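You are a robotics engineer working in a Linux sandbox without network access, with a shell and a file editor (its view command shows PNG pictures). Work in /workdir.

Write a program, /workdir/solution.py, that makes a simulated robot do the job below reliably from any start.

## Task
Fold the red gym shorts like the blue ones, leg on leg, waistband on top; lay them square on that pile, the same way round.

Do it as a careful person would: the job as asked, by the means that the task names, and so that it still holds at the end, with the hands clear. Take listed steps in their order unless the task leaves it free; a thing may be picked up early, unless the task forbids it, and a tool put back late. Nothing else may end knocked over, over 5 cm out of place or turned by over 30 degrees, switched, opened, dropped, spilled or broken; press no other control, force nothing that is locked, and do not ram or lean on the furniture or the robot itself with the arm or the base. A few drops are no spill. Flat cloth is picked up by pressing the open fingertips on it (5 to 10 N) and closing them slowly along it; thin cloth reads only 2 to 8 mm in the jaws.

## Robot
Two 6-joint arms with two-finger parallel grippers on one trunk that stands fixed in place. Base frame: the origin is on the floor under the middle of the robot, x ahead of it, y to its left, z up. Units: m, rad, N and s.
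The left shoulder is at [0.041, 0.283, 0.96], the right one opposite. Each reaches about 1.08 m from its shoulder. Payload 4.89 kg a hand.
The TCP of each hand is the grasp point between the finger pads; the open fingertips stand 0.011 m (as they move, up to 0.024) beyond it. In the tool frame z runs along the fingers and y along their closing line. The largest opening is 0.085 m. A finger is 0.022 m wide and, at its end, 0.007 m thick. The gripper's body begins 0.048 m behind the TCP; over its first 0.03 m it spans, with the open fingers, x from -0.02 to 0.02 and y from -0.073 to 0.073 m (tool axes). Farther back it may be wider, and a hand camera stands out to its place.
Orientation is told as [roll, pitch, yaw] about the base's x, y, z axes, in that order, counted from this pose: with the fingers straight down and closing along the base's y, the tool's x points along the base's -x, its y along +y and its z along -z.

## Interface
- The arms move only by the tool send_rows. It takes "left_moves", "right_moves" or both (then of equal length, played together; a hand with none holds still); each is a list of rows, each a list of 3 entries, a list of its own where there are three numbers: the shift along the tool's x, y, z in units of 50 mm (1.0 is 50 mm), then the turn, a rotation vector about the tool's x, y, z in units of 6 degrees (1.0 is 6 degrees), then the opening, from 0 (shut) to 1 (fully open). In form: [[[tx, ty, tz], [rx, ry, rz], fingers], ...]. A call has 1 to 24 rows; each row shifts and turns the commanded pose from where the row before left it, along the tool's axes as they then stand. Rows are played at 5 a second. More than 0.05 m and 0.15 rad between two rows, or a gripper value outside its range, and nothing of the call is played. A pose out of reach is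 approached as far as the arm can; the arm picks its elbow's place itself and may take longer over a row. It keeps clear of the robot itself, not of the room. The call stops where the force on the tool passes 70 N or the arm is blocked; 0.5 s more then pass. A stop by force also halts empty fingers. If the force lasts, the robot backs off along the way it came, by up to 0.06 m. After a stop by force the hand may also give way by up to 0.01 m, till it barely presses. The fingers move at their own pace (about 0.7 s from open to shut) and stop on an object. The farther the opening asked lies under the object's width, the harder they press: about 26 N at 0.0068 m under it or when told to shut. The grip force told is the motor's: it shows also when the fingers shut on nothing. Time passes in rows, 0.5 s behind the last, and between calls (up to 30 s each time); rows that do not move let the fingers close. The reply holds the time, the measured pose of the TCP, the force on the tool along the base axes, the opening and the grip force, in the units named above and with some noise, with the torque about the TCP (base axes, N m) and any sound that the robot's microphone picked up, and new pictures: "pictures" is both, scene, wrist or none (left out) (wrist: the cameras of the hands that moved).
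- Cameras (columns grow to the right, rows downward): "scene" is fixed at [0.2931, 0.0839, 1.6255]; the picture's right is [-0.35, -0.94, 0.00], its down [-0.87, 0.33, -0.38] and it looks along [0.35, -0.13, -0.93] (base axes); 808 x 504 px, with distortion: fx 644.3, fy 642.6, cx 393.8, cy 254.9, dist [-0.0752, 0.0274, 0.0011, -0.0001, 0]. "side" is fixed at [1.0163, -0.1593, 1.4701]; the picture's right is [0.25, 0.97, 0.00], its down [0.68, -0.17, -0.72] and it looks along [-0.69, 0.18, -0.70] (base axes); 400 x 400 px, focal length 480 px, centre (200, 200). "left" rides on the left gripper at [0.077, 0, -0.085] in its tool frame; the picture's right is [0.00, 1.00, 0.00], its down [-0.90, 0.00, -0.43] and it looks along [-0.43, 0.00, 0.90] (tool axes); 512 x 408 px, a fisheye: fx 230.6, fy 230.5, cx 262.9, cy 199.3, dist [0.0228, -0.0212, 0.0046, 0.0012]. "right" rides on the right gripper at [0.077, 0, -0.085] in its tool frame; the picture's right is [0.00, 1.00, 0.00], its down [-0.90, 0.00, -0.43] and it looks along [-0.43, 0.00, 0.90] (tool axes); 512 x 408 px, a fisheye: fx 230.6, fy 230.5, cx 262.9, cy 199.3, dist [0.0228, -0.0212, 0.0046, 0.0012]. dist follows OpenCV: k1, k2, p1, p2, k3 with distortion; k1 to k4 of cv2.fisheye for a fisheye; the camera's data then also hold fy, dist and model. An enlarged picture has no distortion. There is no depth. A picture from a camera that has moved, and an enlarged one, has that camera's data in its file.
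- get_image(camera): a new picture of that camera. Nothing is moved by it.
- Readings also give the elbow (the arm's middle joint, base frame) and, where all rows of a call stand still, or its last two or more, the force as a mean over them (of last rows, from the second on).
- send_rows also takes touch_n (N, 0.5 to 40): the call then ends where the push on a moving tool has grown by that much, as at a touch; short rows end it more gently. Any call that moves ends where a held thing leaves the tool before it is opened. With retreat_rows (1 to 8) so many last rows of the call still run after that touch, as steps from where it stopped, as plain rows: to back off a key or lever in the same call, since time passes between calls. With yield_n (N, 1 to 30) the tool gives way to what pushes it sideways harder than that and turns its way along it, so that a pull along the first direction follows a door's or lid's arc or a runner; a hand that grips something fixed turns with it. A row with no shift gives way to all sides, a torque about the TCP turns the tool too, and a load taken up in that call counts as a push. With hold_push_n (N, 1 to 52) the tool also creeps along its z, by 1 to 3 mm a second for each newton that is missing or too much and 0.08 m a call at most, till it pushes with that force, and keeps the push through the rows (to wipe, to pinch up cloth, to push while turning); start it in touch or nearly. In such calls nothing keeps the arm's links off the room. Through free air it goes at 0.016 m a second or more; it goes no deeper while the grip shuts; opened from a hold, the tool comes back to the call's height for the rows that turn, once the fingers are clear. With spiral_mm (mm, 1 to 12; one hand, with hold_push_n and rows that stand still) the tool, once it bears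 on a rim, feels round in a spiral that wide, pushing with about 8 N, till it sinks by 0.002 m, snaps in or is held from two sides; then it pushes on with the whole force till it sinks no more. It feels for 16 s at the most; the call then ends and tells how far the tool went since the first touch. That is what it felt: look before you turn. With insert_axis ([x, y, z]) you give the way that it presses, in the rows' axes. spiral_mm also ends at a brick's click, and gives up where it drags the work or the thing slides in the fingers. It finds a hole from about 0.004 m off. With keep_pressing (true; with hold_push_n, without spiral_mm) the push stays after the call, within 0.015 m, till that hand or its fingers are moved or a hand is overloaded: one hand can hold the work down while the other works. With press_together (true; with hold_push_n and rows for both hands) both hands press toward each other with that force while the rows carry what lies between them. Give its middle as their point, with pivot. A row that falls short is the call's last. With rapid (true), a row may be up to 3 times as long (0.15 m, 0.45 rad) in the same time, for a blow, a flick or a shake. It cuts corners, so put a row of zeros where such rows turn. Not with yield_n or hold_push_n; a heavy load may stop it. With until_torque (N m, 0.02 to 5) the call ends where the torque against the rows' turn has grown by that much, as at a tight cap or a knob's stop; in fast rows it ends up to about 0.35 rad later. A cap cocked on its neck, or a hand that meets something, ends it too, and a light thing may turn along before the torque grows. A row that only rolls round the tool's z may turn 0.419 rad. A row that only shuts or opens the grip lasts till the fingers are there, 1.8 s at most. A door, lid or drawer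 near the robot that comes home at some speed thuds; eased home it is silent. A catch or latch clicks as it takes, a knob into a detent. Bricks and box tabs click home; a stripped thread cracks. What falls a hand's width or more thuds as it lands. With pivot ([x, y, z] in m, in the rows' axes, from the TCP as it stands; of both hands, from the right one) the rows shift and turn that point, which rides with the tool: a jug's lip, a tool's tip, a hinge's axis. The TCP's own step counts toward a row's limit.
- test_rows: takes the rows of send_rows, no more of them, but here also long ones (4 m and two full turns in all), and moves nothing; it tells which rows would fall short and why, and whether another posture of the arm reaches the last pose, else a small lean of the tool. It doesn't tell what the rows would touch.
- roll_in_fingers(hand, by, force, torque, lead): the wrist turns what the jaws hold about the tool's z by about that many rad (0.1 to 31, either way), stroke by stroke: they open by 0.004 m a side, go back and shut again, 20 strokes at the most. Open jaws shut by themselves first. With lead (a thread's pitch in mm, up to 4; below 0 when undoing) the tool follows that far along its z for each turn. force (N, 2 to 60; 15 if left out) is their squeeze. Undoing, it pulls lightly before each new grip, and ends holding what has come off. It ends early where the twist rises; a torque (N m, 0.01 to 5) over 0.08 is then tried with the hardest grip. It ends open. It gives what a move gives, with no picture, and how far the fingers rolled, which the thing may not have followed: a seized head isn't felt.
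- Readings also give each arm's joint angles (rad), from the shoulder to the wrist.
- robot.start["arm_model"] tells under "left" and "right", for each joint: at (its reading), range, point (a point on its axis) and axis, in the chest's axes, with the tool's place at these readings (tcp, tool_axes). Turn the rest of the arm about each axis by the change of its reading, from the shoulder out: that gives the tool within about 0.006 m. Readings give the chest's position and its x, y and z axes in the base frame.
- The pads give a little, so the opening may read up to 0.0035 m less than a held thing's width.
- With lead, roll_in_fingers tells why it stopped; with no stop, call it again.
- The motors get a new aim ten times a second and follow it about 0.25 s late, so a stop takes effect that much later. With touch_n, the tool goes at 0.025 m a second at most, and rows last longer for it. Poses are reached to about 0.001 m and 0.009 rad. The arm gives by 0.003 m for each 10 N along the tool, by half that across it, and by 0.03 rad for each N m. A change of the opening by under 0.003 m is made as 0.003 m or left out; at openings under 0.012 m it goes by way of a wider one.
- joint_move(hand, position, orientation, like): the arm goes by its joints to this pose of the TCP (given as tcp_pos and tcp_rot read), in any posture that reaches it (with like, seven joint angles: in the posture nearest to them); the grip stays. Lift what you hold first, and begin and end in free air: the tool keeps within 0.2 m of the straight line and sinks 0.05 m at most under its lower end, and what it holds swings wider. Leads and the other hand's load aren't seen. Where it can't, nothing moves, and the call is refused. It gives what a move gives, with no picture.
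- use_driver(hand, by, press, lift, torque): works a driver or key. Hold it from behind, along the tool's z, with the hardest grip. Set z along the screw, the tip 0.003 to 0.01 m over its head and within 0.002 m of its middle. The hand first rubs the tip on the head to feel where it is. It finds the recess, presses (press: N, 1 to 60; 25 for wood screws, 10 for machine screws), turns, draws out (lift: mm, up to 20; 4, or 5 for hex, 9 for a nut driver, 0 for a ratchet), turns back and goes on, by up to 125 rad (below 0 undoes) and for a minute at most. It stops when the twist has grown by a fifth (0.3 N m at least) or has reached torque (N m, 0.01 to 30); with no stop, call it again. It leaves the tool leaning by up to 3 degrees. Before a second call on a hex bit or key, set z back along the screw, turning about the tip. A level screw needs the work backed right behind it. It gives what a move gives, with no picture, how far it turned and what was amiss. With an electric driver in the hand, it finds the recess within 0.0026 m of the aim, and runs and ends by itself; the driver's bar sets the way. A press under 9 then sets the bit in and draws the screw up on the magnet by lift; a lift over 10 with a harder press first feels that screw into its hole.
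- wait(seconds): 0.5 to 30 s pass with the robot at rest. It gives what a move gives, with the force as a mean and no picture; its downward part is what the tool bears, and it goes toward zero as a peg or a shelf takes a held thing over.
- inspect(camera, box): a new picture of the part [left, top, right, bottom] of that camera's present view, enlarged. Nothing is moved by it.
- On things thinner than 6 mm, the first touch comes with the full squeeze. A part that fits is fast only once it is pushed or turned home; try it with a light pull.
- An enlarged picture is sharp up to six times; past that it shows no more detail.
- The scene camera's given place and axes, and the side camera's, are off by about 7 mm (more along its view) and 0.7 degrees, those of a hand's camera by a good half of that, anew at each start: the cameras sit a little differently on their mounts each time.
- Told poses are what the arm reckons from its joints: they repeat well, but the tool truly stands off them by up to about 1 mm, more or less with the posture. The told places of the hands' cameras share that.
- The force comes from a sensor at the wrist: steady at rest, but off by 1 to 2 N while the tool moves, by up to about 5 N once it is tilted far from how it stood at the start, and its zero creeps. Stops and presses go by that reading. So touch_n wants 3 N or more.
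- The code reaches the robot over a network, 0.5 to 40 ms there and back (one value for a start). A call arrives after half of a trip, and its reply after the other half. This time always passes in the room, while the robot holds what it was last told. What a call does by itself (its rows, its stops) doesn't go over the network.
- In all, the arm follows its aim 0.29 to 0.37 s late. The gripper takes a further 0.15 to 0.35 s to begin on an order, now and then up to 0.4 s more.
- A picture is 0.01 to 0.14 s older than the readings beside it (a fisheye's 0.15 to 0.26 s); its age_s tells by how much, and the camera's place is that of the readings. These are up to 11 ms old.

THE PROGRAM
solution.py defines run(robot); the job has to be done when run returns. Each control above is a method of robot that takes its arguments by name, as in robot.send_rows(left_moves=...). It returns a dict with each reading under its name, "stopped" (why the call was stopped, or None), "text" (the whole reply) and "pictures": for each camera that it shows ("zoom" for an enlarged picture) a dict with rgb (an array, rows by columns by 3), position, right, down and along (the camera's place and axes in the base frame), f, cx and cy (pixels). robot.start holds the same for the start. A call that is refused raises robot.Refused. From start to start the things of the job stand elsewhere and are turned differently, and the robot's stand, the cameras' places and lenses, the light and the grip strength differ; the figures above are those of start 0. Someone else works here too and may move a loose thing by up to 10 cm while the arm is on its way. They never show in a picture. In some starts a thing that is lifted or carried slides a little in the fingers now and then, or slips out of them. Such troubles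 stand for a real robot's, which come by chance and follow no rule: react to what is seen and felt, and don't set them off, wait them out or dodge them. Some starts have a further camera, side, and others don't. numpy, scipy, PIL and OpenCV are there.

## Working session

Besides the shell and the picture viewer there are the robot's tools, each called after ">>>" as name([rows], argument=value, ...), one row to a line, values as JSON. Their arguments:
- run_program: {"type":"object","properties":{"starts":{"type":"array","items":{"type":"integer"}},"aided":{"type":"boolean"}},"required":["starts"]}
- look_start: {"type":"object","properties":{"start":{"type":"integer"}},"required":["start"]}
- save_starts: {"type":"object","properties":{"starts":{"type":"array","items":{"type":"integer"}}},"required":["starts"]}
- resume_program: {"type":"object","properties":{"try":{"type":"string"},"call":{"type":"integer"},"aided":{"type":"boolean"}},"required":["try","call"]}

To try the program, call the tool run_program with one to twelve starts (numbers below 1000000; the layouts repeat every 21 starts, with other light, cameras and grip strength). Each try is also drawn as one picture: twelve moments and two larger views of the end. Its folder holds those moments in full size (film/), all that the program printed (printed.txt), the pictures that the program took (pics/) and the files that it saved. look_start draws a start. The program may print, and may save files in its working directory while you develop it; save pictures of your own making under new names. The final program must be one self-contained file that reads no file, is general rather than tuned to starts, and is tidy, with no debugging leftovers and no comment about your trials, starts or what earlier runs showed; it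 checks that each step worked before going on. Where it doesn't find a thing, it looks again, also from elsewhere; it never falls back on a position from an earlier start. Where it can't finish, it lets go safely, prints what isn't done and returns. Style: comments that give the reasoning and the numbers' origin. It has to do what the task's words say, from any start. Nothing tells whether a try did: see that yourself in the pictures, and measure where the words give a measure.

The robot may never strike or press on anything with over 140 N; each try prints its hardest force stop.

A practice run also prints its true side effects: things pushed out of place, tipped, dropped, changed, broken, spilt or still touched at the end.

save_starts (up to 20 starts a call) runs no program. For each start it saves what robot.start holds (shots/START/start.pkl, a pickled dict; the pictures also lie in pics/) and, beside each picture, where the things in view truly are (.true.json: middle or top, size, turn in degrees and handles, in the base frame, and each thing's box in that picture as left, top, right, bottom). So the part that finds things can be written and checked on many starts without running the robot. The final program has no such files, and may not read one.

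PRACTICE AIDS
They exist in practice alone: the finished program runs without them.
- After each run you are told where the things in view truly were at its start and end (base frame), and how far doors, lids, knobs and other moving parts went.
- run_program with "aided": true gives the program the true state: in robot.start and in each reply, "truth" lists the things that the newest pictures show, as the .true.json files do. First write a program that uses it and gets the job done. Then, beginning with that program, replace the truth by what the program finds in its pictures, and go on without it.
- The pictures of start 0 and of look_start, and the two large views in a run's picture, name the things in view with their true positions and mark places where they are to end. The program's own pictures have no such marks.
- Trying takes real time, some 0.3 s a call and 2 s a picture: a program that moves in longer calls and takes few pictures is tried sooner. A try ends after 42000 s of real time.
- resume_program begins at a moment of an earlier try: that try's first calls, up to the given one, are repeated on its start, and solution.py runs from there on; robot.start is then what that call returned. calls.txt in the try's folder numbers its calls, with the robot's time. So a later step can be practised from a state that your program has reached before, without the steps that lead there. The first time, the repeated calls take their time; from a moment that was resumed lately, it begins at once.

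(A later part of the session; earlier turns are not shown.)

```bash
cd /workdir; sed -n 520,905p solution.py
```

```text
ON_PILE = PILE_HEIGHT + 0.012  # where the outline of a third pair shows
TRAY = np.array([0.16, 0.175])  # half sizes: its rim stands out by 26 mm round the pile


class Bench:
    """Knows the table and the pile on it; looks at the cloth, pinches it, slides it and lets it go."""

    def __init__(self, robot):
        self.robot, self.body = robot, Body(robot)
        self.arm = self.body.arm
        self.lens = {hand: self._in_tool_frame(hand, robot.start["pictures"][hand]) for hand in HANDS}
        self.mount_error = {hand: np.zeros(3) for hand in HANDS}
        self.map = Grid((0.8, 0.0), (0.65, 1.4), 0.008)  # all that the arms can reach
        self.top = 0.0  # the table's height, once it is found
        self.table = None  # on the map: how far inside the table's edge
        self.pile = None  # the place of the top blue shorts
        self.pile_seen = False  # from near
        self.side = None  # the sign of y on which they have their side seam
        self.pushed = 0.0  # how far the robot has pushed the tray along that y

    def _in_tool_frame(self, hand, camera):
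        axes = self.body.axes(hand)
        lens = dict(camera, **{axis: camera[axis] @ axes for axis in ("right", "down", "along")})
        lens["position"] = (camera["position"] - self.body.reading[hand + "_tcp_pos"]) @ axes
        return lens

    def picture(self, hand):
        camera = self.robot.get_image(camera=hand)["pictures"][hand]
        return dict(camera, position=camera["position"] + self.body.axes(hand) @ self.mount_error[hand])

    # ---- room

    def on_table(self, points):
        return self.map.sample(self.table, points)

    def tray_middle(self, pushed):
        return placed((-FLAP / 2, self.side * HEM / 2 + pushed - self.pushed), self.pile)

    def off_tray(self, points, pushed=None):
        """How far outside the tray the points lie, as it stands or once it is pushed that far."""
        middle = self.tray_middle(self.pushed if pushed is None else pushed)
        beyond = np.abs(unplaced(points, np.r_[middle, self.pile[2]])) - TRAY
        return norm(np.maximum(beyond, 0)) + np.minimum(beyond.max(-1), 0)

    def room(self, points, pushed=None):
        """How far inside the free part of the table the points lie."""
        return np.minimum(self.on_table(points), self.off_tray(points, pushed))

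    def spare(self, hand, points, height=0.0, slant=0.45):
        """Room for a hand over these points: within its reach and 0.33 m clear of the trunk's axis."""
        return np.minimum(self.arm[hand].spare(points, self.top + height, slant), points[..., 0] - 0.33)

    def duet(self, left, right, height=0.0, slant=0.45, roughly=False):
        """Room for both hands over these points at once: reach to spare and, unless roughly, air
        between the arms when the wrists lean a little, apart or toward their shoulders."""
        spots, across = {"left": left, "right": right}, unit(left - right)
        reach = np.minimum(*(self.spare(hand, spots[hand], height, slant) for hand in HANDS))
        if roughly:
            return reach
        poses = {}
        for hand, arm in self.arm.items():
            upright = np.c_[spots[hand], np.tile((self.top + height, -SIDE[hand]), (len(left), 1))]
            leans = (-0.25 * SIDE[hand] * across, 0.35 * along(arm.heading(upright)))
            poses[hand] = arm.reaching(np.vstack([np.c_[upright, lean] for lean in leans]))
        return np.minimum(reach, 2 * self.body.gap(**poses).reshape(2, -1).max(0) - AIR)

    def share(self, one, other):
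        """Which hands take two points, and with how much room."""
        pairs = np.array([one, other]), np.array([other, one])
        rooms = self.duet(*pairs, slant=0.7)
        crossed = np.abs(skew_of(dict(zip(HANDS, pairs)))) > 2.3
        best = np.argmax(rooms - crossed)
        return (HANDS, HANDS[::-1])[best], rooms[best]

    def nearest_hand(self, point):
        return min(HANDS, key=lambda hand: norm(point - self.arm[hand].foot[:2]))

    # ---- moving about

    def rest(self, hand):
        return pose_at((0.42, 0.58 * SIDE[hand]), self.arm[hand].foot[2] + 0.2, 0.0)

    def resting(self):
        """The rest poses of the hands that hold nothing."""
        return {hand: self.rest(hand) for hand in HANDS if not self.body.holds(hand)}

    def clash(self, ways):
        """Whether on these ways the arms would come too near to each other, or a slanted hand's
        knuckles or camera to the table."""
        paths = self.body.trace(ways)
        if min(self.arm[hand].balls(path[1:])[:, -3:, 2].min() for hand, path in paths.items()) < self.top + 0.027:
            return True
        left, right = (paths[hand][::2] if hand in ways else self.body.pose(hand)[None] for hand in HANDS)
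        gaps = self.body.gap(left, right)
        return gaps.min() < min(AIR / 2, gaps[0] - 0.005)

    def travel(self, goals, settle=0):
        """Bring empty hands to their goals, by way of their rest if they are in each other's way.
        Tells whether they got there."""
        ways = {hand: [goal] for hand, goal in goals.items()}
        if self.clash(ways):
            aside = {hand: [pose] for hand, pose in self.resting().items()}
            if self.clash({**aside, **ways}):
                self.body.move(aside, speed=0.45)
            else:
                ways = {**aside, **ways}
            if self.clash(ways):
                return False
        self.body.move(ways, speed=0.45, settle=settle)
        return self.arrived(goals)

    def arrived(self, goals):
        return all(norm(self.body.pose(hand)[:3] - goal[:3]) < 0.025 for hand, goal in goals.items())

    # ---- looking

    def viewpoint(self, points, hands):
        """The hand and pose that see all these points of the table from the nearest and steepest."""
        middle = (points.min(0) + points.max(0)) / 2
        spots = np.c_[points, np.full(len(points), self.top)]
        best = (np.inf, None, None)
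        for hand in hands:
            heading = self.arm[hand].heading(middle)
            back, ahead, height, turn, slant = (a.reshape(-1, 1) for a in np.meshgrid(
                (0, 0.08, 0.16, 0.26, 0.45), (-0.04, 0.02, 0.08), np.arange(0.26, 0.7, 0.06),
                np.linspace(-1.5, 1.5, 7), (0, 0.2, 0.4)))
            yaw = heading + turn
            xy = middle - back * along(heading) + ahead * along(yaw[:, 0])
            poses = np.hstack([xy, self.top + height, yaw, slant * along(heading)])
            poses = poses[(self.arm[hand].slack(poses) > 0) & (poses[:, 0] > 0.35)]
            if not len(poses):
                continue
            axes = tool_axes(poses)
            tcp = poses[:, :3] - TIP * axes[:, :, 2]
            clear = project(self.lens[hand], (spots - tcp[:, None]) @ axes)[2]
            eye = tcp + axes @ self.lens[hand]["position"] - [*middle, self.top]
            now = self.body.pose(hand)
            cost = 20 * (1 - clear.mean(1)) + eye[:, 2] + norm(eye[:, :2]) / eye[:, 2]
            cost += 0.1 * norm(poses[:, :3] - now[:3]) + 0.02 * np.abs(poses[:, 3] - now[3])
            other = self.body.pose(OTHER[hand]) if self.body.holds(OTHER[hand]) else self.rest(OTHER[hand])
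            cost += 200 * np.maximum(AIR + 0.03 - self.body.gap(**{hand: poses, OTHER[hand]: other}), 0)
            if cost.min() < best[0]:
                best = (cost.min(), hand, poses[np.argmin(cost)])
        return best[1:]

    def view(self, points, margin, height=0.004):
        """A top view, by an empty hand's camera, of these points and a margin round them."""
        ring = (np.reshape(points, (-1, 1, 2)) + margin * along(np.arange(8) * np.pi / 4)).reshape(-1, 2)
        ring = resampled(cv2.convexHull(ring.astype(np.float32))[:, 0].astype(float), 0.05)
        empty = self.resting()
        hand, pose = self.viewpoint(ring, empty)
        if hand is None:
            raise Setback("no hand's camera can get to that part of the table")
        self.body.opening.update(dict.fromkeys(empty, FULL_OPENING))
        # Two still rows and the call's own 0.5 s cover the arm's lag (0.37 s) and the picture's age (0.26 s).
        self.travel({**empty, hand: pose}, settle=2)
        grid = Grid((ring.min(0) + ring.max(0)) / 2, np.ptp(ring, axis=0) / 2 + 0.15, 0.002)
        return TopView(self.picture(hand), grid, self.top + height)

    def find(self, colour, points, margin=0.05, height=0.004):
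        """The patch of that colour expected round these points; looks again until it is seen whole."""
        for _ in range(4):
            view = self.view(points, margin, height)
            patch = Patch(view, colour(view) & (self.on_table(view.grid.points()) > -0.06))
            if patch.area > 0.015 and patch.whole:
                break
            points, margin = (patch.outline, 0.1) if patch.area > 0.015 else (points, margin + 0.2)
        if patch.area < 0.015:  # a third of what the shorts cover in a tight heap
            raise Failed(f"the {colour.__name__} shorts are not to be seen on the table")
        return patch

    def calibrate(self, hand, target):
        """Find how far a hand's camera is off. It looks at the shorts twice from one spot, turned half
        round: its error turns with it, whatever the shape of what it sees."""
        arm, grid = self.arm[hand], Grid(target, 0.35, 0.002)
        eye = target + min(arm.spare(target, self.top + 0.36, 0.0) - 0.08, 0) * along(arm.heading(target))
        self.body.opening[hand] = FULL_OPENING
        for _ in range(3):
            views, turns = [], []
            for yaw in arm.heading(eye) + np.array([-0.5, 0.5]) * np.pi:
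                pose = pose_at(eye + self.lens[hand]["position"][0] * along(yaw), self.top + 0.36, yaw)
                if not self.travel({**self.resting(), hand: pose}, settle=2):
                    return
                views.append(TopView(self.picture(hand), grid, self.top + 0.02))
                turns.append(self.body.axes(hand)[:2, :2])
            both = grid.depth(views[0].clear & views[1].clear)
            first, second = (Patch(view, view.red()) for view in views)
            rim = first.outline[grid.sample(both, first.outline) > 0.03] if min(first.area, second.area) > 0.005 else []
            if len(rim) < 60:
                return
            fit = least_squares(lambda shift: second.inside(rim + shift), (0.001, 0.001), loss="soft_l1", f_scale=0.002)
            self.mount_error[hand][:2] += np.linalg.solve(turns[0] - turns[1], fit.x)
            if norm(fit.x) < 0.004:  # repeated until the two views agree, in case the shorts were moved meanwhile
                return

    def survey(self):
        """Find the table, its height, the pile and the red shorts; returns the shorts' patch."""
        for ahead, aside, slant in ((0.56, 0.3, 0.2), (0.75, 0.35, 0.4), (0.5, 0.6, 0.1)):
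            height = self.arm["left"].foot[2] + 0.35  # as high as upright fingers get
            self.body.move({hand: [pose_at((ahead, aside * SIDE[hand]), height, 0.0, (slant, 0.0))]
                            for hand in HANDS}, speed=0.45, settle=2)
            cameras = [self.picture(hand) for hand in HANDS]
            views = [TopView(camera, self.map, height - 0.55) for camera in cameras]
            heaps = [Patch(view, view.red()) for view in views]
            if min(heap.area for heap in heaps) > 0.015:
                break
        else:
            raise Failed("the red shorts are not to be seen")
        # The two sight lines to the heap cross a little above the table; a touch then gives its height.
        rays = [np.r_[heap.middle, view.height] - view.eye for heap, view in zip(heaps, views)]
        lengths = np.linalg.lstsq(np.stack([rays[0], -rays[1]], 1), views[1].eye - views[0].eye, rcond=None)[0]
        self.top = (views[0].eye + lengths[0] * rays[0])[2] - 0.02
        self.feel_table(self.chart(cameras))
        return self.chart(cameras)

    def chart(self, cameras):
        """Map the table top and the pile on it; returns the red patch."""
        views = [TopView(camera, self.map, self.top) for camera in cameras]
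        seen = views[0].clear | views[1].clear

        def agreed(masks):
            """What both cameras put at the same place lies at the table's height."""
            return seen & np.all([mask | ~view.clear for mask, view in zip(masks, views)], 0)

        heap = Patch(views[0], agreed([view.red() for view in views]))
        tops = []
        for view in views:
            beside = view.clear & ~view.red() & (heap.depth < -0.02) & (heap.depth > -0.1)
            hue, light = view.yellowness(), view.rgb[..., 0]
            wood = (hue > 0.6 * np.median(hue[beside])) & (light > 0.6 * np.median(light[beside]))
            tops.append(wood | view.red())
        wood = Patch(views[0], ndimage.binary_opening(agreed(tops), iterations=3))
        self.table = self.map.depth(self.map.filled(cv2.convexHull(wood.outline.astype(np.float32))[:, 0]))
        pile = Patch(views[0], agreed([view.blue() for view in views]) & (self.table > -0.1))
        if pile.area < 0.015:
            pile = self.find(TopView.blue, wood.outline)
        self.fit_pile(pile)
        return heap

    def fit_pile(self, patch):
        fits = {side: Fit(patch, FOLDED * [1, side]) for side in (1, -1)}
        self.side = min(fits, key=lambda side: fits[side].mean)
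        self.pile = fits[self.side].place

    def look_at_pile(self):
        """Measure the pile's place anew, unless the red shorts hide part of it."""
        patch = self.find(TopView.blue, placed(FOLDED * [1, self.side], self.pile), 0.06, PILE_HEIGHT)
        if not self.pile_seen or (patch.view.red() & (patch.depth > -0.008)).sum() < 30:
            self.fit_pile(patch)
            self.pile_seen = True

    def feel_table(self, heap):
        hand, points = self.nearest_hand(heap.middle), self.map.points()
        clearance = np.minimum.reduce([self.room(points), -heap.depth, self.spare(hand, points, slant=0.0) + 0.05])
        spot = points.reshape(-1, 2)[np.argmax(np.minimum(clearance, 0.12) - 0.05 * norm(points - heap.middle))]
        yaw = self.arm[hand].heading(spot)
        self.body.opening[hand] = PINCH_OPENING
        self.travel({hand: pose_at(spot, self.top + HOVER, yaw)})
        self.body.move({hand: [pose_at(spot, self.top + 0.04, yaw)]})
        if not self.body.move({hand: [pose_at(spot, self.top - 0.07, yaw)]}, touch_n=5):
            raise Failed("the table is not where it was seen")
        self.top = self.body.pose(hand)[2] + shorter(PINCH_OPENING)
        self.lift([hand])

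    # ---- touching

    def push_plan(self, start, end):
        """The hand, its opening and its poses (before the rim, at the end, drawn back) that slide the
        tray's middle from start to end. Both open fingertips push, so that it goes straight; where the
        hand has to tilt so that one would miss the 12 mm rim, they are shut and the camera is turned up."""
        way, rim = unit(end - start), unit(left_of(end - start))
        points = start + (np.r_[-0.035, norm(end - start) - [0, 0.02]] - TRAY[1] - 0.011)[:, None] * way  # half a finger
        hand = max(HANDS, key=lambda hand: self.spare(hand, points).min())
        arm, short = self.arm[hand], -self.spare(hand, points, slant=0.0).min()
        nearer = np.clip(short, 0, 0.02) * np.sign(rim @ (arm.foot[:2] - start)) * rim
        yaw = self.body.wound(hand, points[0], angle_of(way), np.pi)
        poses = np.array([pose_at(point + nearer, self.top + 0.004 - shorter(FULL_OPENING), yaw) for point in points])
        for _ in range(8):  # a slant about the closing line adds reach and keeps the fingertips level
            outward = np.sign((poses[:, :2] - arm.foot[:2]) @ way)[:, None] * way
            poses += (arm.slack(poses) < 0)[:, None] * np.c_[np.tile((0, 0, 0.0005, 0), (3, 1)), 0.05 * outward]
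        if arm.slack(poses).min() > -0.012:
            return hand, FULL_OPENING, poses
        yaw = self.body.wound(hand, points[0], arm.heading(points[0]) + np.pi)
        return hand, 0.0, arm.reaching([pose_at(point, self.top + 0.009, yaw) for point in points])

    def can_push(self, start, end):
        """Pushed at one point, the tray swerves more and more, so that will do only for a short way."""
        _, opening, poses = self.push_plan(start, end)
        return opening > 0 or (norm(end - start) < 0.11 and norm(poses[:, 4:]).max() < 0.8)

    def push_tray(self, pushed):
        """Slide the tray sideways until it is that far from where it stood."""
        body, start, end = self.body, self.tray_middle(self.pushed), self.tray_middle(pushed)
        hand, opening, (first, last, clear) = self.push_plan(start, end)
        body.opening[hand] = opening
        stopped = (not self.travel({hand: raised(first, HOVER)})
                   or body.move({hand: [raised(first, PILE_HEIGHT + 0.01)]})
                   or body.move({hand: [first]}, touch_n=12))
        if not stopped:
            stopped = body.move({hand: [last, clear]}, speed=0.12)
            self.pile, self.pushed = self.pile + np.r_[end - start, 0], pushed
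        self.lift([hand])
        if stopped:
            raise Setback("the tray could not be pushed")

    def stance(self, points, closing, turn=None):
        """Poses with both fingertips on the table at these points, closing as nearly along these
        angles as reach and the other arm allow. The tips stay level only if a hand slants about its
        closing line. Each wrist keeps room to roll by its turn afterwards."""
        body, choices, costs = self.body, {}, {}
        for hand, point in points.items():
            skew, slant = (a.ravel() for a in np.meshgrid(np.linspace(-1.5, 1.5, 31), np.linspace(-0.6, 0.8, 29)))
            lead = turn[hand] / 2 if turn else 0.0
            yaw = body.wound(hand, point, closing[hand] + np.pi / 2 + skew + lead, np.pi) - lead
            z = self.top + 0.011 * np.abs(np.sin(slant))  # a slanted finger stands on its edge
            choices[hand] = np.c_[np.tile(point, (len(z), 1)), z, yaw, slant[:, None] * along(yaw)]
            costs[hand] = 2 * skew ** 2 + slant ** 2 + 1e5 * lack(self.arm[hand].slack(choices[hand]), 0.005)
            costs[hand] += np.abs(yaw - self.arm[hand].swivel(point)) > 2.8
        poses = {hand: body.pose(hand) for hand in HANDS if body.holds(hand)}
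        for weight in (0, 30, 100, 300, 1000, 10000):  # rising, so that both hands give way alike
            for hand in points:
                cost = costs[hand]
                if weight and len(poses) == 2 and body.gap(**poses) < AIR:
                    cost = cost + weight * lack(body.gap(**{**poses, hand: choices[hand]}), AIR + 0.005)
                    poses[hand] = choices[hand][np.argmin(cost)]
                poses.setdefault(hand, choices[hand][np.argmin(cost)])
        return {hand: poses[hand] for hand in points}

    def pinch(self, poses, opening, force=7, layers=1, pace=0.01):
        """Press the open fingertips on the cloth and shut them by that much a row. A hand that got
        fewer than so many layers (of 1.3 mm at the least) lets go again. Tells whether all hold it."""
        body = self.body
        body.opening.update(dict.fromkeys(poses, opening))
        if not self.travel({**self.resting(), **{hand: raised(pose, HOVER) for hand, pose in poses.items()}}):
            return False
        by_tray = [hand for hand, pose in poses.items() if self.off_tray(pose[:2]) < opening / 2 + 0.01]
        down = {hand: [raised(pose, PILE_HEIGHT + 0.02 if hand in by_tray else 0.008)] for hand, pose in poses.items()}
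        if not body.move(down, speed=0.18):
            for hand in by_tray:
                body.move({hand: [poses[hand]]}, touch_n=4)
            body.grip(poses, *[opening] * 3, *np.arange(opening, 0.015, -pace), 0.0, hold_push_n=force)
        missed = [hand for hand in poses if not body.holds(hand) or body.width(hand) < 0.0013 * layers]
        if missed:
            self.let_go(missed)
        return not missed

    def rub(self, paths, force):
        """Draw both hands' fingertips over the table along these poses, pressing with that force. The
        fingers stay apart, lest they catch the cloth. Tells whether the arms could do it."""
        body = self.body
        paths = body.parted(**{hand: raised(np.array(path), 0.008) for hand, path in paths.items()})
        body.opening.update(dict.fromkeys(HANDS, 0.025))
        if not self.travel({hand: raised(path[0], HOVER) for hand, path in paths.items()}) or self.clash(paths):
            return False
        stopped = (body.move({hand: path[:1] for hand, path in paths.items()}, speed=0.18)
                   or body.move({hand: path[1:] for hand, path in paths.items()}, speed=0.11, pause=3, hold_push_n=force))
        self.lift(HANDS)
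        return not stopped

    def lift(self, hands):
        """Raise empty hands clear of the cloth: first along their fingers, which would else turn up
        what still lies on them. Leaving the cloth may end the call, so there is a second go."""
        for _ in range(2):
            ways = {}
            for hand in hands:
                pose = self.body.pose(hand)
                pose[:3] -= 0.05 * finger_axis(1.2 * pose[4:])
                ways[hand] = [pose, raised(pose, max(self.top + HOVER - pose[2], 0.005))]
            if not self.body.move(ways):
                return

    def let_go(self, hands, opening=PINCH_OPENING):
        self.body.grip(hands, opening)
        self.lift(hands)


# ---------------------------------------------------------------- where to work

HANG = 0.72  # the longest way through the cloth, corner to corner
DRAG = 0.03  # cloth is laid down this far short of its place and drawn on, which pulls it straight
# Lowered plumb, cloth buckles and tucks its lower edge in. So it is swung out first, as one spreads a
# tablecloth: the back stroke takes 0.4 s, near half the hanging shorts' period, and they land slanting.
SWING, SWING_SPEED, SWING_END = 0.27, 0.65, -0.41
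UPSIDE_DOWN = np.array([(0, 0.3), (0, -0.3), (-0.43, -0.2), (-0.43, 0.2)])  # the shorts as laid by their hems
# The side seam bulges. Held at these two points, only 12 mm of it lie beyond the line between the hands.
SEAM_GRIPS = np.array([(-0.085, 0.217), (-0.41, 0.29)])
```

```bash
cd /workdir; sed -n 905,1210p solution.py
```

```text
SEAM_GRIPS = np.array([(-0.085, 0.217), (-0.41, 0.29)])
CROSS_GRIPS = np.array([(-FLAP, 0.02), (-FLAP, HIP - 0.02)])  # the ends of the cross fold
PULLS = (0.0, 0.08, 0.16, 0.24)  # how far the shorts may be drawn aside by that seam before it is folded over
SLIDE_GRIPS = np.array([(-0.11, 0.11), (-0.36, 0.16)])  # the middles of the halved shorts' upper and lower part


class Planner:
    """Chooses places on the table where the cloth has room and both hands can do the next steps."""

    def __init__(self, bench):
        self.bench = bench

    def places(self, step, turns):
        points = self.bench.map.points()[::step, ::step].reshape(-1, 2)
        near = np.minimum(*(self.bench.spare(hand, points) for hand in HANDS)) > -0.3
        points = points[near & (self.bench.on_table(points) > 0.01)]
        return np.c_[np.repeat(points, turns, 0), np.tile(np.arange(turns) * 2 * np.pi / turns, len(points))]

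    def grip_costs(self, places, stops, roughly=False):
        """The cost of taking two points of the cloth through stops of (points, height, slant): with
        the left hand at the first point, and with the right hand there."""
        costs = np.zeros((2, len(places)))
        for points, height, slant in stops:
            one, other = placed(points[0], places), placed(points[1], places)
            room = np.array([self.bench.duet(*pair, height, slant, roughly) for pair in ((one, other), (other, one))])
            costs += lack(room, 0.06) + 10 * lack(room, 0.01)
        return costs

    def lying_cost(self, shape, places, pushed=None):
        room = self.bench.room(placed(np.vstack([shape, resampled(shape, 0.1)]), places), pushed).min(1)
        return lack(room, 0.07) + 10 * lack(room, 0.025)

    @staticmethod
    def best(places, cost):
        """The place of least cost; a rough cost first sorts out the hopeless ones."""
        places = places[np.argsort(cost(places, True))[:1500]]
        costs = cost(places, False)
        return places[np.argmin(costs)], costs.min()

    def trail(self, holder, taker, length):
        """Where one hand draws the hanging cloth out (from the origin along x), for the taker to reach its tail."""
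        bench, places = self.bench, self.places(3, 36)
        tail, end = places[:, :2], placed((length, 0), places)
        cost = lack(bench.room(placed([(0, 0), (0.15, 0), (0.3, 0)], places)), 0.2).sum(1)
        cost += lack(bench.room(end), 0.18 if taker == holder else 0.1)
        cost += 20 * (lack(bench.spare(holder, tail, HANG, 1.0), 0.03) + lack(bench.spare(holder, end, 0.3), 0.03))
        cost += 5 * lack(bench.spare(taker, placed([(0, 0), (0.15, 0)], places)), 0.13).sum(1)
        cost += 0.001 * norm(tail - bench.body.pose(holder)[:2])
        cost += sum(lack(SIDE[holder] * point[:, 1], -0.15) for point in (tail, end))  # clear of the resting arm
        if taker != holder:
            cost += 0.1 * lack(SIDE[holder] * np.sin(places[:, 2]), 0.5)
        return places[np.argmin(cost)]

    def spread(self, span, shape, later, pushed=None):
        """Where two hands that far apart lay the cloth down (moving along x, up to the origin), the
        sign of y on which the left hand is, and the cost."""
        ends = np.array([(0, span / 2), (0, -span / 2)])
        stops = [(ends + [SWING_END, 0], LENGTH + 0.05, 0.9), (ends - [0.15, 0], 0.12, 0.7), (ends, 0, 0.55)]

        def cost(places, roughly):
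            landing = self.bench.off_tray(placed([(-LENGTH - 0.08, y) for y in (-0.25, 0, 0.25)], places), pushed)
            return (self.lying_cost(shape, places, pushed) + lack(landing.min(1), 0.0)
                    + self.grip_costs(places, stops, roughly).min(0) + later(places, roughly))

        place, least = self.best(self.places(3, 48), cost)
        return place, (1, -1)[np.argmin(self.grip_costs(place[None], stops))], least

    def by_corners(self, pushed=None):
        def later(places, roughly):
            return self.grip_costs(places, [([(-0.38, WAIST), (-0.38, -WAIST)], 0, 0.0)], roughly).min(0)

        return self.spread(0.58, UPSIDE_DOWN, later, pushed)

    def by_waist(self, pushed=None):
        def later(places, roughly):
            askew = np.abs(wrap(places[:, 2] - self.bench.pile[2]))
            return self.fold_costs(places, pushed, roughly).min((0, 1)) + 0.1 * lack(2.0, askew)

        return self.spread(2 * WAIST - 0.03, OPEN, later, pushed)

    def fold_costs(self, places, pushed=None, roughly=False):
        """The cost of folding the shorts leg on leg at these places, for each of PULLS and either
        order of the hands."""
        mirror, lay_at, costs = [1, self.bench.side], self.tray_for_laying(0.0), []
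        seam = SEAM_GRIPS * mirror * [1, -1]
        first = self.grip_costs(places, [(seam, 0, 0.45)], roughly)
        for pull in PULLS:
            pulled = np.c_[placed((0, -pull * self.bench.side), places), places[:, 2]]
            stops = [(seam, 0, 0.65), (seam * [1, 0], 0.25, 0.8), ((SEAM_GRIPS - [0, 0.04]) * mirror, 0, 0.5)]
            # What is amiss for the last step costs no more than sliding the halved shorts does.
            last = np.minimum(self.cross_cost(pulled, lay_at, lay_at, roughly), 0.003)
            lying = self.lying_cost(HALF * mirror, pulled, pushed)
            costs.append(first + self.grip_costs(pulled, stops, roughly) + 0.3 * lying + last + 0.01 * pull)
        return np.array(costs)

    @cached_property
    def tray_stops(self):
        """How far the tray may be pushed either way: on the table, and with a hand still able to get behind it."""
        bench, stops = self.bench, [0.0]
        for pushed in np.outer(np.arange(2, 50, 2) / 100, (1, -1)).ravel():
            home, there = bench.tray_middle(0.0), bench.tray_middle(pushed)
            corners = placed([(x, np.sign(pushed) * TRAY[1]) for x in (-0.11, 0.11)], np.r_[there, bench.pile[2]])
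            if bench.on_table(corners).min() > 0 and bench.can_push(home, there) and bench.can_push(there, home):
                stops.append(pushed)
        return np.array(stops)

    def tray_aside(self, cloth):
        """Where the tray stands while the shorts are opened: where it is, unless that cramps the work."""
        bench, later = self.bench, self.bench.tray_middle(self.tray_for_laying(0.0) + 0.001)
        stops = [at for at in self.tray_stops
                 if at == 0 or (abs(at) < 0.33 and bench.can_push(bench.tray_middle(at), later))]
        far = max(stops, key=lambda pushed: bench.off_tray(cloth.middle, pushed))
        costs = {at: self.by_waist(at)[2] + 0.5 * self.by_corners(at)[2] + 0.002 * (at != 0) + 0.005 * abs(at)
                 for at in {0.0, far / 2, far}}
        return min(costs, key=costs.get)

    def cross_hands(self):
        """The hands for the cross fold's ends at the crotch and at the side seam, as the pile lies."""
        crotch, seam = placed(CROSS_GRIPS * [1, self.bench.side], self.bench.pile)
        return HANDS if abs(skew_of({"left": crotch, "right": seam}) - angle_of(crotch)) < np.pi / 2 else HANDS[::-1]

    def tray_for_laying(self, wish, slant=0.7):
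        """The tray's stop nearest to the wish at which both hands reach over the pile."""
        bench, stops = self.bench, self.tray_stops
        piles = bench.pile + np.outer(stops - bench.pushed, np.r_[left_of(along(bench.pile[2])), 0])
        cost = 0.001 * np.abs(stops - wish)
        for hand, grip in zip(self.cross_hands(), CROSS_GRIPS * [1, bench.side]):
            for back, *pose in ((0.02, 0.05, slant), (FLAP + DRAG, FLAP + 0.07, 1.0)):
                cost += lack(bench.spare(hand, placed(grip + [back, 0], piles), *pose), 0.005)
        return stops[np.argmin(cost)]

    def cross_cost(self, places, pushed, lay_at, roughly):
        """The cost of taking the halved shorts up at these places, the tray being pushed on to lay_at first."""
        mirror = [1, self.bench.side]
        grips = self.grip_costs(places, [(CROSS_GRIPS * mirror, 0, 0.3)], roughly)[HANDS.index(self.cross_hands()[0])]
        return grips + np.maximum(*(self.lying_cost(HALF * mirror, places, stop) for stop in (pushed, lay_at)))

    def way_is_free(self, cloth, pushed):
        """Whether the tray can go there without more than touching the shorts; if they lie on it, they go along."""
        bench = self.bench
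        gaps = [bench.off_tray(cloth.outline, stop).min() for stop in np.linspace(bench.pushed, pushed, 10)]
        return bench.off_tray(cloth.middle) < 0 or min(gaps) >= min(gaps[0], -0.01)

    def for_laying(self, cloth, now):
        """Where to slide the halved shorts (None: they can stay) and where to push the tray."""
        bench, grips, plans = self.bench, SLIDE_GRIPS * [1, self.bench.side], []
        easy, strained = self.tray_for_laying(0.0), self.tray_for_laying(0.0, 0.95)
        stops = {strained: 0.1 * abs(easy - strained), easy: 0.0, self.tray_for_laying(bench.pushed): 0.0}
        for lay_at in stops:
            def cost(places, roughly):
                slide = sum(self.grip_costs(at, [(grips, 0, 0.6)], roughly) for at in (now[None], places)).min(0)
                way = norm(placed(grips, places) - placed(grips, now)).mean(1)
                return self.cross_cost(places, bench.pushed, lay_at, roughly) + slide + 0.005 + 0.02 * way

            if self.way_is_free(cloth, lay_at):
                plans.append((None, self.cross_cost(now[None], bench.pushed, lay_at, False)[0], lay_at))
            plans.append((*self.best(self.places(3, 48), cost), lay_at))
        place, _, lay_at = min(plans, key=lambda plan: plan[1] + stops[plan[2]] + 0.003 * (plan[2] != 0))
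        return place, lay_at


# ---------------------------------------------------------------- the job

PATIENCE = 1500  # seconds after which the shorts are not shaken out anew
ROUND = 400  # seconds from a heap to the pile, with some steps done twice


class Job:
    """Opens the shorts out, folds them leg on leg, then folds them across in the air and lays them
    on the pile. Each step is chosen from what the last one left on the table."""

    def __init__(self, robot):
        self.bench = Bench(robot)
        self.body, self.planner = self.bench.body, Planner(self.bench)
        self.cloth = None  # the red patch as last seen
        self.state = "heap"  # or what the last step made of it: "spread", "open", "halved", "done"
        self.place = None  # where that step left it
        self.aside = 0.0  # how far the tray is to be pushed while the shorts are opened
        self.setbacks = 0  # in a row
        self.count = Counter()  # how often a step has been done

    def do(self):
        heap = self.bench.survey()
        for hand in HANDS:
            self.bench.calibrate(hand, heap.middle)
        self.bench.look_at_pile()
        self.aside = self.planner.tray_aside(self.look(heap.outline))
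        while self.state != "done":
            if self.body.reading["t"] > PATIENCE + ROUND * (self.state != "heap"):
                raise Failed("the shorts would not come out neatly folded")
            try:
                self.step()
                self.setbacks = 0
            except Setback as setback:
                print(f"Going back a step: {setback}.")
                self.setbacks += 1
                if self.setbacks > 1:
                    self.state = "heap"
                if not self.holders():
                    self.look(self.cloth.outline, 0.15)

    def step(self):
        if self.holders() or self.state == "heap":
            return self.shake_out()
        if self.state == "halved":
            return self.lay_on_pile()
        fit = Fit(self.cloth, OPEN)
        if fit.mean < 0.02:  # open shorts differ from their cut by 4 to 12 mm on average, doubled ones by 30 or more
            return self.go_on_from_open(fit)
        # Spread by two corners they cover over half their area; less means that a leg is twisted.
        if self.state != "spread" or fit.cover < 0.52:
            return self.shake_out()
        waist = trailing_waist(self.cloth, self.place)
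        if waist is not None:
            return self.spread_by_waist(waist)
        self.count["tail"] += 1
        return self.spread_by_tail() if self.count["tail"] % 4 else self.shake_out()

    def go_on_from_open(self, fit):
        """Fold the shorts if they lie smooth. Else hang them again: by the legs if the waist is turned
        in (its corners are rounded by 0.02 m anyway), and by the waist for any other flaw. A small flaw
        that outlasts this is put up with."""
        within = 0.033 + 0.005 * max(self.count["waist"] - 1, 0)
        turned_in = -self.cloth.inside(fit.at(np.linspace((0, -WAIST), (0, WAIST), 9))).min()
        if turned_in > within:
            return self.spread_by_corners(*(fit.corner((-LENGTH, y * HEM), (-1, y)) for y in (1, -1)))
        if self.state != "open" or fit.worst > within:
            return self.spread_by_waist([fit.corner((0, y * WAIST), (1, 0.7 * y)) for y in (-1, 1)])
        return self.fold_legs(fit)

    def holders(self):
        return [hand for hand in HANDS if self.body.holds(hand)]

    def look(self, points, margin=0.05, height=0.004):
        self.cloth = self.bench.find(TopView.red, points, margin, height)
        return self.cloth

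    # ---- holding and carrying

    def take(self, tries, turn=None, **manner):
        """Pinch the cloth. Each try is an opening and, for each hand, a point and a closing angle;
        only hands that have missed so far make the next try."""
        for opening, grips in tries:
            grips = {hand: grip for hand, grip in grips.items() if not self.body.holds(hand)}
            points, closing = ({hand: grip[k] for hand, grip in grips.items()} for k in (0, 1))
            if all(map(self.pinchable, points.values())):
                if self.bench.pinch(self.bench.stance(points, closing, turn), opening, **manner):
                    return
        holding = [hand for hand in tries[0][1] if self.body.holds(hand)]
        if holding:
            self.bench.let_go(holding)
        raise Setback("the fingers did not get hold of the cloth")

    def pinchable(self, points):
        """Whether both fingertips would stand on the table or on the pile, and not astride the tray's rim."""
        return (self.bench.on_table(points) > 0.012) & (np.abs(self.bench.off_tray(points) + 0.01) > 0.035)

    def corner_tries(self, corners):
        """Closing along each corner's bisector, then wider, then wider and across it."""
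        inward = {hand: self.cloth.inward(corner) for hand, corner in corners.items()}
        return [(opening, {hand: (corner + (opening / 2 + 0.012) * inward[hand], angle_of(inward[hand]) + turn)
                           for hand, corner in corners.items()})
                for opening, turn in ((PINCH_OPENING, 0.0), (0.06, 0.0), (0.06, np.pi / 2))]

    def carry(self, *stops, **options):
        """Move the hands that hold the cloth through these stops, and make sure they still hold it."""
        self.state, ways = "heap", {hand: [stop[hand] for stop in stops] for hand in stops[0]}
        if self.bench.clash(ways):
            raise Setback("the arms are in each other's way")
        self.body.move(ways, **options)
        if not all(self.body.holds(hand) for hand in ways):
            raise Setback("the cloth slipped out of the fingers")
        if "touch_n" not in options and not self.bench.arrived(stops[-1]):
            raise Setback("the hands did not get to their goal")

    @staticmethod
    def abreast(place, side, span, x):
        return {hand: placed((x, side * SIDE[hand] * span / 2), place) for hand in HANDS}

    def over(self, points, height, lean=(0.0, 0.0)):
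        """Both hands' poses over these points, turned as the line between them turns."""
        now = {hand: self.body.pose(hand) for hand in HANDS}
        turn = skew_of(points) - skew_of(now)
        return {hand: pose_at(points[hand], self.bench.top + height, now[hand][3] + turn, lean) for hand in HANDS}

    def wrist_turns(self, start, end):
        """How far each wrist rolls while the hands carry the cloth from one pair of points to the other."""
        turn = skew_of(end) - skew_of(start)
        return {hand: turn + arm.swivel(start[hand]) - arm.swivel(end[hand]) for hand, arm in self.body.arm.items()}

    def span(self):
        return norm(self.body.pose("left")[:3] - self.body.pose("right")[:3])

    def hang(self, end, height):
        """Lift the cloth and bring the hands over these points. The line between them turns on the
        way without going slack."""
        now, stops = {hand: self.body.pose(hand)[:2] for hand in HANDS}, []
        for share in np.linspace(0, 1, 7):
            middle = (1 - share) * sum(now.values()) / 2 + share * sum(end.values()) / 2
            skew = (1 - share) * skew_of(now) + share * skew_of(end)
            half = norm(end["left"] - end["right"]) / 2 * along(np.pi / 2 + skew)
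            stops.append(self.over({hand: middle + SIDE[hand] * half for hand in HANDS}, height))
        self.carry(*stops, settle=2)

    # ---- opening the shorts out
```

```bash
cd /workdir; sed -n 1210,1502p solution.py
```

```text
    def spread(self, place, side, widest, shape):
        """Hang the cloth between both hands, pull it taut, swing it out and lay it on the table."""
        start, height = SWING_END + SWING, 0.07 - shape[:, 0].min()
        self.hang(self.abreast(place, side, self.span(), start), height)
        # 5 N is twice the shorts' weight: enough to straighten the edge between the hands.
        self.carry(self.over(self.abreast(place, side, max(widest, self.span()), start), height), touch_n=5)
        swing = ((start - 0.03, height), (SWING_END, height), (SWING_END, height - 0.06), (-0.125, 0.09))
        draw = ((-0.06, 0.035), (-0.02, 0.013))  # slowly, or the cloth slides on and wrinkles when the hands stop
        span = 0.98 * self.span()
        for way, speed in ((swing, SWING_SPEED), (draw, 0.15)):
            self.carry(*(self.over(self.abreast(place, side, span, x), z) for x, z in way), speed=speed)
        self.bench.let_go(HANDS)
        self.look(placed(shape, place))
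        self.place = place

    def loose_corners(self, hand):
        """The cloth's corners that this hand can pinch, sharpest first."""
        corners = [point for point, _ in self.cloth.corners(widest=3.1)
                   if self.pinchable(point + 0.032 * self.cloth.inward(point)) and self.bench.spare(hand, point) > -0.02]
        if not corners:
            raise Setback("no corner of the shorts is within reach")
        return np.array(corners)

    def way_up(self, hand, spot):
        """Clears the way for one hand and returns it: up first, so that nothing is dragged, then over that spot."""
        bench, start, rest = self.bench, self.body.pose(hand), {OTHER[hand]: self.bench.rest(OTHER[hand])}
        if not bench.arrived(rest):
            bench.travel(rest)
        return [pose_at(start, max(start[2], bench.top + 0.4), start[3]), pose_at(spot, bench.top + HANG, start[3])]

    def trail(self, holder, taker):
        """Hang the cloth from one hand and draw it out on the table, so that the corner that hung
        lowest lies bare at the far end; the taker pinches that corner."""
        bench, (length, low) = self.bench, (0.55, 0.09) if taker == holder else (0.46, 0.3)
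        place, yaw = self.planner.trail(holder, taker, length), self.body.pose(holder)[3]
        self.carry(*({holder: pose} for pose in self.way_up(holder, placed((SWING, 0), place))), settle=2)
        self.carry(*({holder: pose_at(placed((x, 0), place), bench.top + height, yaw)}
                     for x, height in ((0, HANG), (0, HANG - 0.06), (length, low))), speed=SWING_SPEED)
        if taker == holder:
            bench.let_go([holder])
        view = bench.view(placed([(0, 0), (0.2, 0)], place), 0.14)
        tip = Patch(view, view.red())
        if tip.area < 0.005:
            raise Setback("the shorts' loose end is not to be seen")
        self.cloth = tip
        corners = self.loose_corners(taker)
        self.take(self.corner_tries({taker: corners[np.argmin(unplaced(corners, place)[:, 0])]}))

    def put_down(self):
        """Lower whatever is held onto the free table and let it go."""
        bench, holders = self.bench, self.holders()
        if not holders:
            return
        hand = max(holders, key=self.body.width)
        bench.let_go([OTHER[hand]])
        spot = self.planner.trail(hand, hand, 0.0)[:2]
        way = self.way_up(hand, spot)
        self.body.move({hand: way}, settle=4)
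        self.body.move({hand: [raised(way[-1], HOVER - HANG)]})
        bench.let_go([hand])
        self.look(spot, 0.35)

    def shake_out(self):
        """Whatever point the shorts hang from, a corner hangs lowest. Taking the lowest point twice
        gives two far corners, between which the shorts fall open."""
        if len(self.holders()) == 2 or self.setbacks > 1:
            self.put_down()
        if self.holders():
            hand = self.holders()[0]
            self.bench.let_go([OTHER[hand]])
        else:
            cramped = abs(self.bench.pushed - self.aside) > 0.03
            if cramped and self.setbacks < 2 and self.planner.way_is_free(self.cloth, self.aside):
                self.move_tray(self.aside)
            hand = self.bench.nearest_hand(self.cloth.middle)
            corners = self.loose_corners(hand)
            self.take(self.corner_tries({hand: corners[self.setbacks % len(corners)]}))
            self.trail(hand, hand)
        self.trail(hand, OTHER[hand])
        self.spread(*self.planner.by_corners()[:2], 0.66, UPSIDE_DOWN)
        self.state = "spread"

    def spread_by_corners(self, one, other):
        hands, room = self.bench.share(one, other)
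        if room < -0.01:
            return self.shake_out()
        place, side, _ = self.planner.by_corners()
        corners = dict(zip(hands, (one, other)))
        self.take(self.corner_tries(corners), self.wrist_turns(corners, self.abreast(place, side, 0.58, 0)))
        self.spread(place, side, 0.66, UPSIDE_DOWN)
        self.state = "spread"

    def spread_by_tail(self):
        """Shorts that were held by a waist corner and a hem corner trail the other hem corner, nearer
        to the waist. That one and the farther held corner are the two hems, below which the waist hangs free."""
        outline = self.cloth.outline
        own = unplaced(outline, self.place)
        tail = outline[np.argmin(own[:, 0])]
        held = [outline[np.argmax(own @ (0.5, side))] for side in (1, -1)]
        self.spread_by_corners(tail, max(held, key=lambda corner: norm(corner - tail)))

    def spread_by_waist(self, ends):
        hands, room = self.bench.share(*ends)
        if room < -0.01:
            return self.shake_out()
        place, side, _ = self.planner.by_waist()
        corners, band = dict(zip(hands, ends)), unit(ends[1] - ends[0])
        down = left_of(band)  # the outline runs anticlockwise
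        # Closing across the band pleats it lengthwise, which springs open again and leaves the corners square.
        tries = [(opening, {hand: (end + inset * way * band + (opening / 2 + 0.005) * down, angle_of(down))
                            for hand, end, way in zip(hands, ends, (1, -1))})
                 for opening, inset in ((0.036, 0.015), (0.05, 0.022), (0.06, 0.035))]
        self.take(tries, self.wrist_turns(corners, self.abreast(place, side, 2 * WAIST, 0)))
        self.spread(place, side, 2 * WAIST, OPEN)
        self.state = "open"
        self.count["waist"] += 1

    # ---- folding

    def fold_legs(self, fit):
        """Carry one side seam over onto the other. The hands rise and sink as far as they go across,
        so the cloth hangs plumb from them; at the top they look where the lower leg now lies."""
        bench, mirror = self.bench, np.array([1, self.bench.side])
        over, up = fit.way((0, bench.side)), fit.way((1, 0))
        edges = [fit.edge(grip * mirror * [1, -1], (0, -bench.side)) for grip in SEAM_GRIPS]
        costs = self.planner.fold_costs(fit.place[None])[..., 0]
        pull, hands = PULLS[np.argmin(costs) // 2], (HANDS, HANDS[::-1])[np.argmin(costs) % 2]
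        # Shut in one row, with one finger outside the seam, the jaws gather a pleat thin enough to spring open.
        self.take([(PINCH_OPENING, {hand: (edge + inset * over, angle_of(over)) for hand, edge in zip(hands, edges)})
                   for inset in (0.012, 0.022)], pace=PINCH_OPENING)
        place, poses = fit.place - np.r_[pull * over, 0], np.array([self.body.pose(hand) for hand in hands])
        widths = (fit.place[:2] - poses[:, :2]) @ over
        starts = poses[:, :2] - pull * over
        tops = starts + np.outer(widths, over)

        def stop(points, heights, slant=0.0):
            return {hand: pose_at(point, bench.top + height, pose[3], -slant * over)
                    for hand, point, height, pose in zip(hands, points, np.broadcast_to(heights, 2), poses)}

        drawn = [stop(poses[:, :2] - 0.01 * over, 0.02), stop(starts, 0.035)] if pull else []
        self.carry(*drawn, stop((starts + tops) / 2, 0.62 * widths), stop(tops, widths - 0.015), speed=0.2, settle=1)
        ends = self.lower_seam(fit, place, hands) - 0.03 * over  # the edge in the jaws falls forward when it is let go
        ends[1] = ends[0] + norm(starts[1] - starts[0]) * unit(ends[1] - ends[0])
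        for slant in (0.7, 0.45, 0.2, 0.0):  # the fingers end up pointing back along the cloth, if the other arm allows
            stops = [stop((tops + ends) / 2, 0.52 * widths, 0.8 * slant), stop(ends, 0.025, slant)]
            if not bench.clash({hand: [stop[hand] for stop in stops] for hand in HANDS}):
                break
        self.carry(*stops, speed=0.2)
        bench.let_go(HANDS)
        half = Fit(self.look(placed(HALF * mirror, place), height=0.008), HALF * mirror, place)
        self.count["legs"] += 1
        if half.worst > 0.025 + 0.005 * self.count["legs"]:
            raise Setback("the legs do not lie on each other")
        self.state, self.place = "halved", half.place

    def lower_seam(self, fit, place, hands):
        """The spots of the lower leg's seam that match those in the hands; it is expected at that place."""
        bench, mirror = self.bench, np.array([1, self.bench.side])
        over, up, band = fit.way((0, bench.side)), fit.way((1, 0)), np.array([0, WAIST - 0.05]) * mirror
        grid = Grid(placed((-LENGTH / 2, bench.side * HIP), place), 0.35, 0.002)
        views = [TopView(bench.picture(hand), grid, bench.top + 0.004) for hand in hands]

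        def overhang(views, point, outward):
            return next((far for far in (view.overhang(point, outward) for view in views) if far is not None), 0.0)

        spots = placed(SEAM_GRIPS * mirror, place)
        across = [overhang(views[::order], spot, over) for order, spot in zip((1, -1), spots)]
        lengthwise = overhang(views, placed(band, place), up) - overhang([self.cloth.view], fit.at(band * [1, -1]), up)
        return spots + np.outer(across, over) + lengthwise * up

    def slide(self, start, end):
        """Slide the halved shorts over the table as they lie: the fingertips grip cloth better than the table does."""
        shape, grips = HALF * [1, self.bench.side], SLIDE_GRIPS * [1, self.bench.side]
        end = np.r_[end[:2], start[2] + wrap(end[2] - start[2])]
        places = np.linspace(start, end, 6)
        hands = (HANDS, HANDS[::-1])[np.argmin(self.planner.grip_costs(places, [(grips, 0, 0.6)]).sum(1))]
        paths = {}
        for hand, grip in zip(hands, grips):
            yaw = self.body.wound(hand, placed(grip, places[3]), places[3, 2], np.pi) - places[3, 2]
            paths[hand] = [pose_at(placed(grip, place), self.bench.top, yaw + place[2]) for place in places]
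        self.state = "heap"
        if not self.bench.rub(paths, 5):
            raise Setback("the halved shorts could not be slid")
        half = Fit(self.look(placed(shape, end), height=0.008), shape, end)
        if half.worst > 0.035 + 0.005 * self.count["legs"]:
            raise Setback("sliding has rumpled the halved shorts")
        self.state, self.place = "halved", half.place

    def move_tray(self, pushed):
        """Push the tray, and see by what lies on it how far it went."""
        bench = self.bench
        covered = bench.off_tray(self.cloth.middle) < 0
        if not covered:
            bench.look_at_pile()
        pile, before, cloth = bench.pile, bench.pushed, self.cloth
        bench.push_tray(pushed)
        if covered:
            self.look(cloth.outline + (bench.pile - pile)[:2], height=ON_PILE)
            bench.pile = pile + np.r_[self.cloth.middle - cloth.middle, 0]
        else:
            bench.look_at_pile()
            self.look(cloth.outline)
        bench.pushed = before + unplaced(bench.pile[:2], pile)[1]

    def bring_together(self):
        """Get both the halved shorts and the pile within reach of both hands."""
        for _ in range(3):  # a slide may fall short
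            place, lay_at = self.planner.for_laying(self.cloth, self.place)
            if place is not None:
                self.slide(self.place, place)
            if abs(lay_at - self.bench.pushed) < 0.022:
                return self.bench.look_at_pile()
            if self.planner.way_is_free(self.cloth, lay_at):
                return self.move_tray(lay_at)
        raise Setback("the shorts lie in the tray's way")

    def lay_on_pile(self):
        """Lift the halved shorts by both ends of the cross fold, so that they fold by their own weight,
        and lay them on the pile with the legs leading: those end underneath, the waistband on top."""
        bench, mirror = self.bench, np.array([1, self.bench.side])
        self.bring_together()
        half = Fit(self.cloth, HALF * mirror, self.place)
        x = unplaced(half.edge((0, bench.side * WAIST / 2), (1, 0)), half.place)[0] - FLAP
        outward, up = half.way((0, bench.side)), half.way((1, 0))
        # Hanging legs draw inward a little; a fold that runs 6 mm askew swings them out again.
        crotch = half.edge((x + 0.03, 0), (0, -bench.side)) - 0.024 * up
        seam = half.edge((x, bench.side * HIP), (0, bench.side))
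        hands = self.planner.cross_hands()
        # The lower leg's pleat lies inside the upper one's, so it takes a wide pinch to get it between the pads.
        tries = [(opening, {hand: (edge + inset * way * outward, half.place[2])
                            for hand, edge, way in zip(hands, (crotch, seam), (1, -1))})
                 for opening, inset in ((0.07, 0.025), (FULL_OPENING, 0.035))]
        place = np.r_[placed((0.003 - FLAP, bench.side * HIP / 2), bench.pile), bench.pile[2] + np.pi]
        side = bench.side * SIDE[hands[0]]
        turn = self.wrist_turns(dict(zip(hands, (crotch, seam))), self.abreast(place, side, HIP, 0))
        self.take(tries, turn, force=10, layers=4)
        span = self.span() + 0.004
        self.hang(self.abreast(place, side, span, -FLAP - DRAG), PILE_HEIGHT + FLAP + 0.02)
        # The hands go forward as far as they sink, and tip the pleat in their jaws forward, the way it is to fall.
        way = ((0.06 - FLAP, FLAP - 0.09, 0.0), (-0.07, 0.04, 0.4), (-0.03, 0.022, 0.6))
        self.carry(*(self.over(self.abreast(place, side, span, x), PILE_HEIGHT + height, -slant * along(place[2]))
                     for x, height, slant in way), speed=0.2)
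        bench.let_go(HANDS)
        self.count["pile"] += 1
        self.check_pile(0.011 + 0.002 * self.count["pile"])  # at first stricter than the 0.015 m that may stick out
        self.state = "done"

    def check_pile(self, within):
        """Make sure that each edge of the red shorts is that near to the pile's, that their size is
        nearly as close, that no corner is missing, and that the pile is still under them."""
        bench, mirror = self.bench, np.array([1, self.bench.side])
        cloth = self.look(placed(FOLDED * mirror, bench.pile), height=ON_PILE)
        own = unplaced(cloth.outline, bench.pile) * mirror
        # The pile's rounded edges lie in shade, so it looks 4 mm smaller all round than it is.
        beyond = np.r_[FOLDED.min(0) - own.min(0), own.max(0) - FOLDED.max(0)] - 0.004
        larger = beyond[:2] + beyond[2:]
        fit = Fit(cloth, FOLDED * mirror, bench.pile)
        if max(np.abs(beyond).max(), np.abs(larger).max() - 0.004, fit.worst - 0.02) > within or self.pile_shows():
            raise Setback("the shorts do not lie square on the pile")
        print(f"The shorts lie folded on the pile, each edge within {1000 * np.abs(beyond).max():.0f} mm of the pile's.")

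    def pile_shows(self):
        """Whether blue is seen more than 0.025 m beside the red shorts."""
        beside = (self.cloth.depth < -0.025) & (self.cloth.depth > -0.1)
        return (self.cloth.view.blue() & beside).sum() * self.cloth.grid.cell ** 2 > 0.001

    def tidy_up(self):
        """Leave the hands empty and clear, and the tray where it stood."""
        bench = self.bench
        for _ in range(3):
            try:
                self.put_down()
                if abs(bench.pushed) > 0.015:
                    self.move_tray(0.0)
            except (Setback, Failed) as trouble:
                print(f"While tidying up: {trouble}.")
        if abs(bench.pushed) > 0.04:
            print("Not done: the tray is not back where it stood.")
        if self.state == "done" and self.pile_shows():
            print("Not done: the shorts have shifted on the pile.")
        self.body.opening.update(dict.fromkeys(HANDS, FULL_OPENING))
        bench.travel({hand: bench.rest(hand) for hand in HANDS})


def run(robot):
    job = Job(robot)
    try:
        job.do()
    except (Failed, Setback) as trouble:
        print(f"Not done: the red shorts do not lie folded on the pile, as {trouble}.")
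    finally:
        job.tidy_up()
```

```bash
cd /workdir; cat runs/022_start1012/pics/$(ls runs/022_start1012/pics | grep json | tail -1); echo; ls runs/022_start1012/pics | tr '\n' ' '; tail -12 runs/022_start1012/calls.txt | cut -c1-200
```

```text
{"position": [0.6116, 0.0656, 1.1784], "right": [0.5466, 0.8373, -0.0031], "down": [0.7583, -0.4935, 0.4261], "along": [0.3552, -0.2353, -0.9047], "f": 230.6, "cx": 262.9, "cy": 199.3, "fy": 230.5, "dist": [0.0228, -0.0212, 0.0046, 0.0012], "model": "fisheye", "age_s": 0.187}
000_left.json 000_left.png 000_right.json 000_right.png 000_scene.json 000_scene.png 000_side.json 000_side.png 002_left.json 002_left.png 003_right.json 003_right.png 011_left.json 011_left.png 013_left.json 013_left.png 016_left.json 016_left.png 018_left.json 018_left.png 021_right.json 021_right.png 023_right.json 023_right.png 026_left.json 026_left.png 028_right.json 028_right.png 031_left.json 031_left.png 040_left.json 040_left.png 042_right.json 042_right.png 055_right.json 055_right.png 065_left.json 065_left.png 079_right.json 079_right.png 090_right.json 090_right.png 099_left.json 099_left.png 113_right.json 113_right.png 126_right.json 126_right.png 139_right.json 139_right.png 145_left.json 145_left.png 146_right.json 146_right.png 151_right.json 151_right.png 154_left.json 154_left.png 164_left.json 164_left.png 172_left.json 172_left.png 129 327.2 s send_rows
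130 328.6 s send_rows
131 332.2 s send_rows
132 332.2 s get_image
133 335.4 s send_rows
134 336.9 s send_rows
135 339.3 s send_rows
136 343.5 s send_rows
137 345.3 s send_rows
138 348.2 s send_rows
139 348.2 s get_image
140 350.6 s send_rows
```

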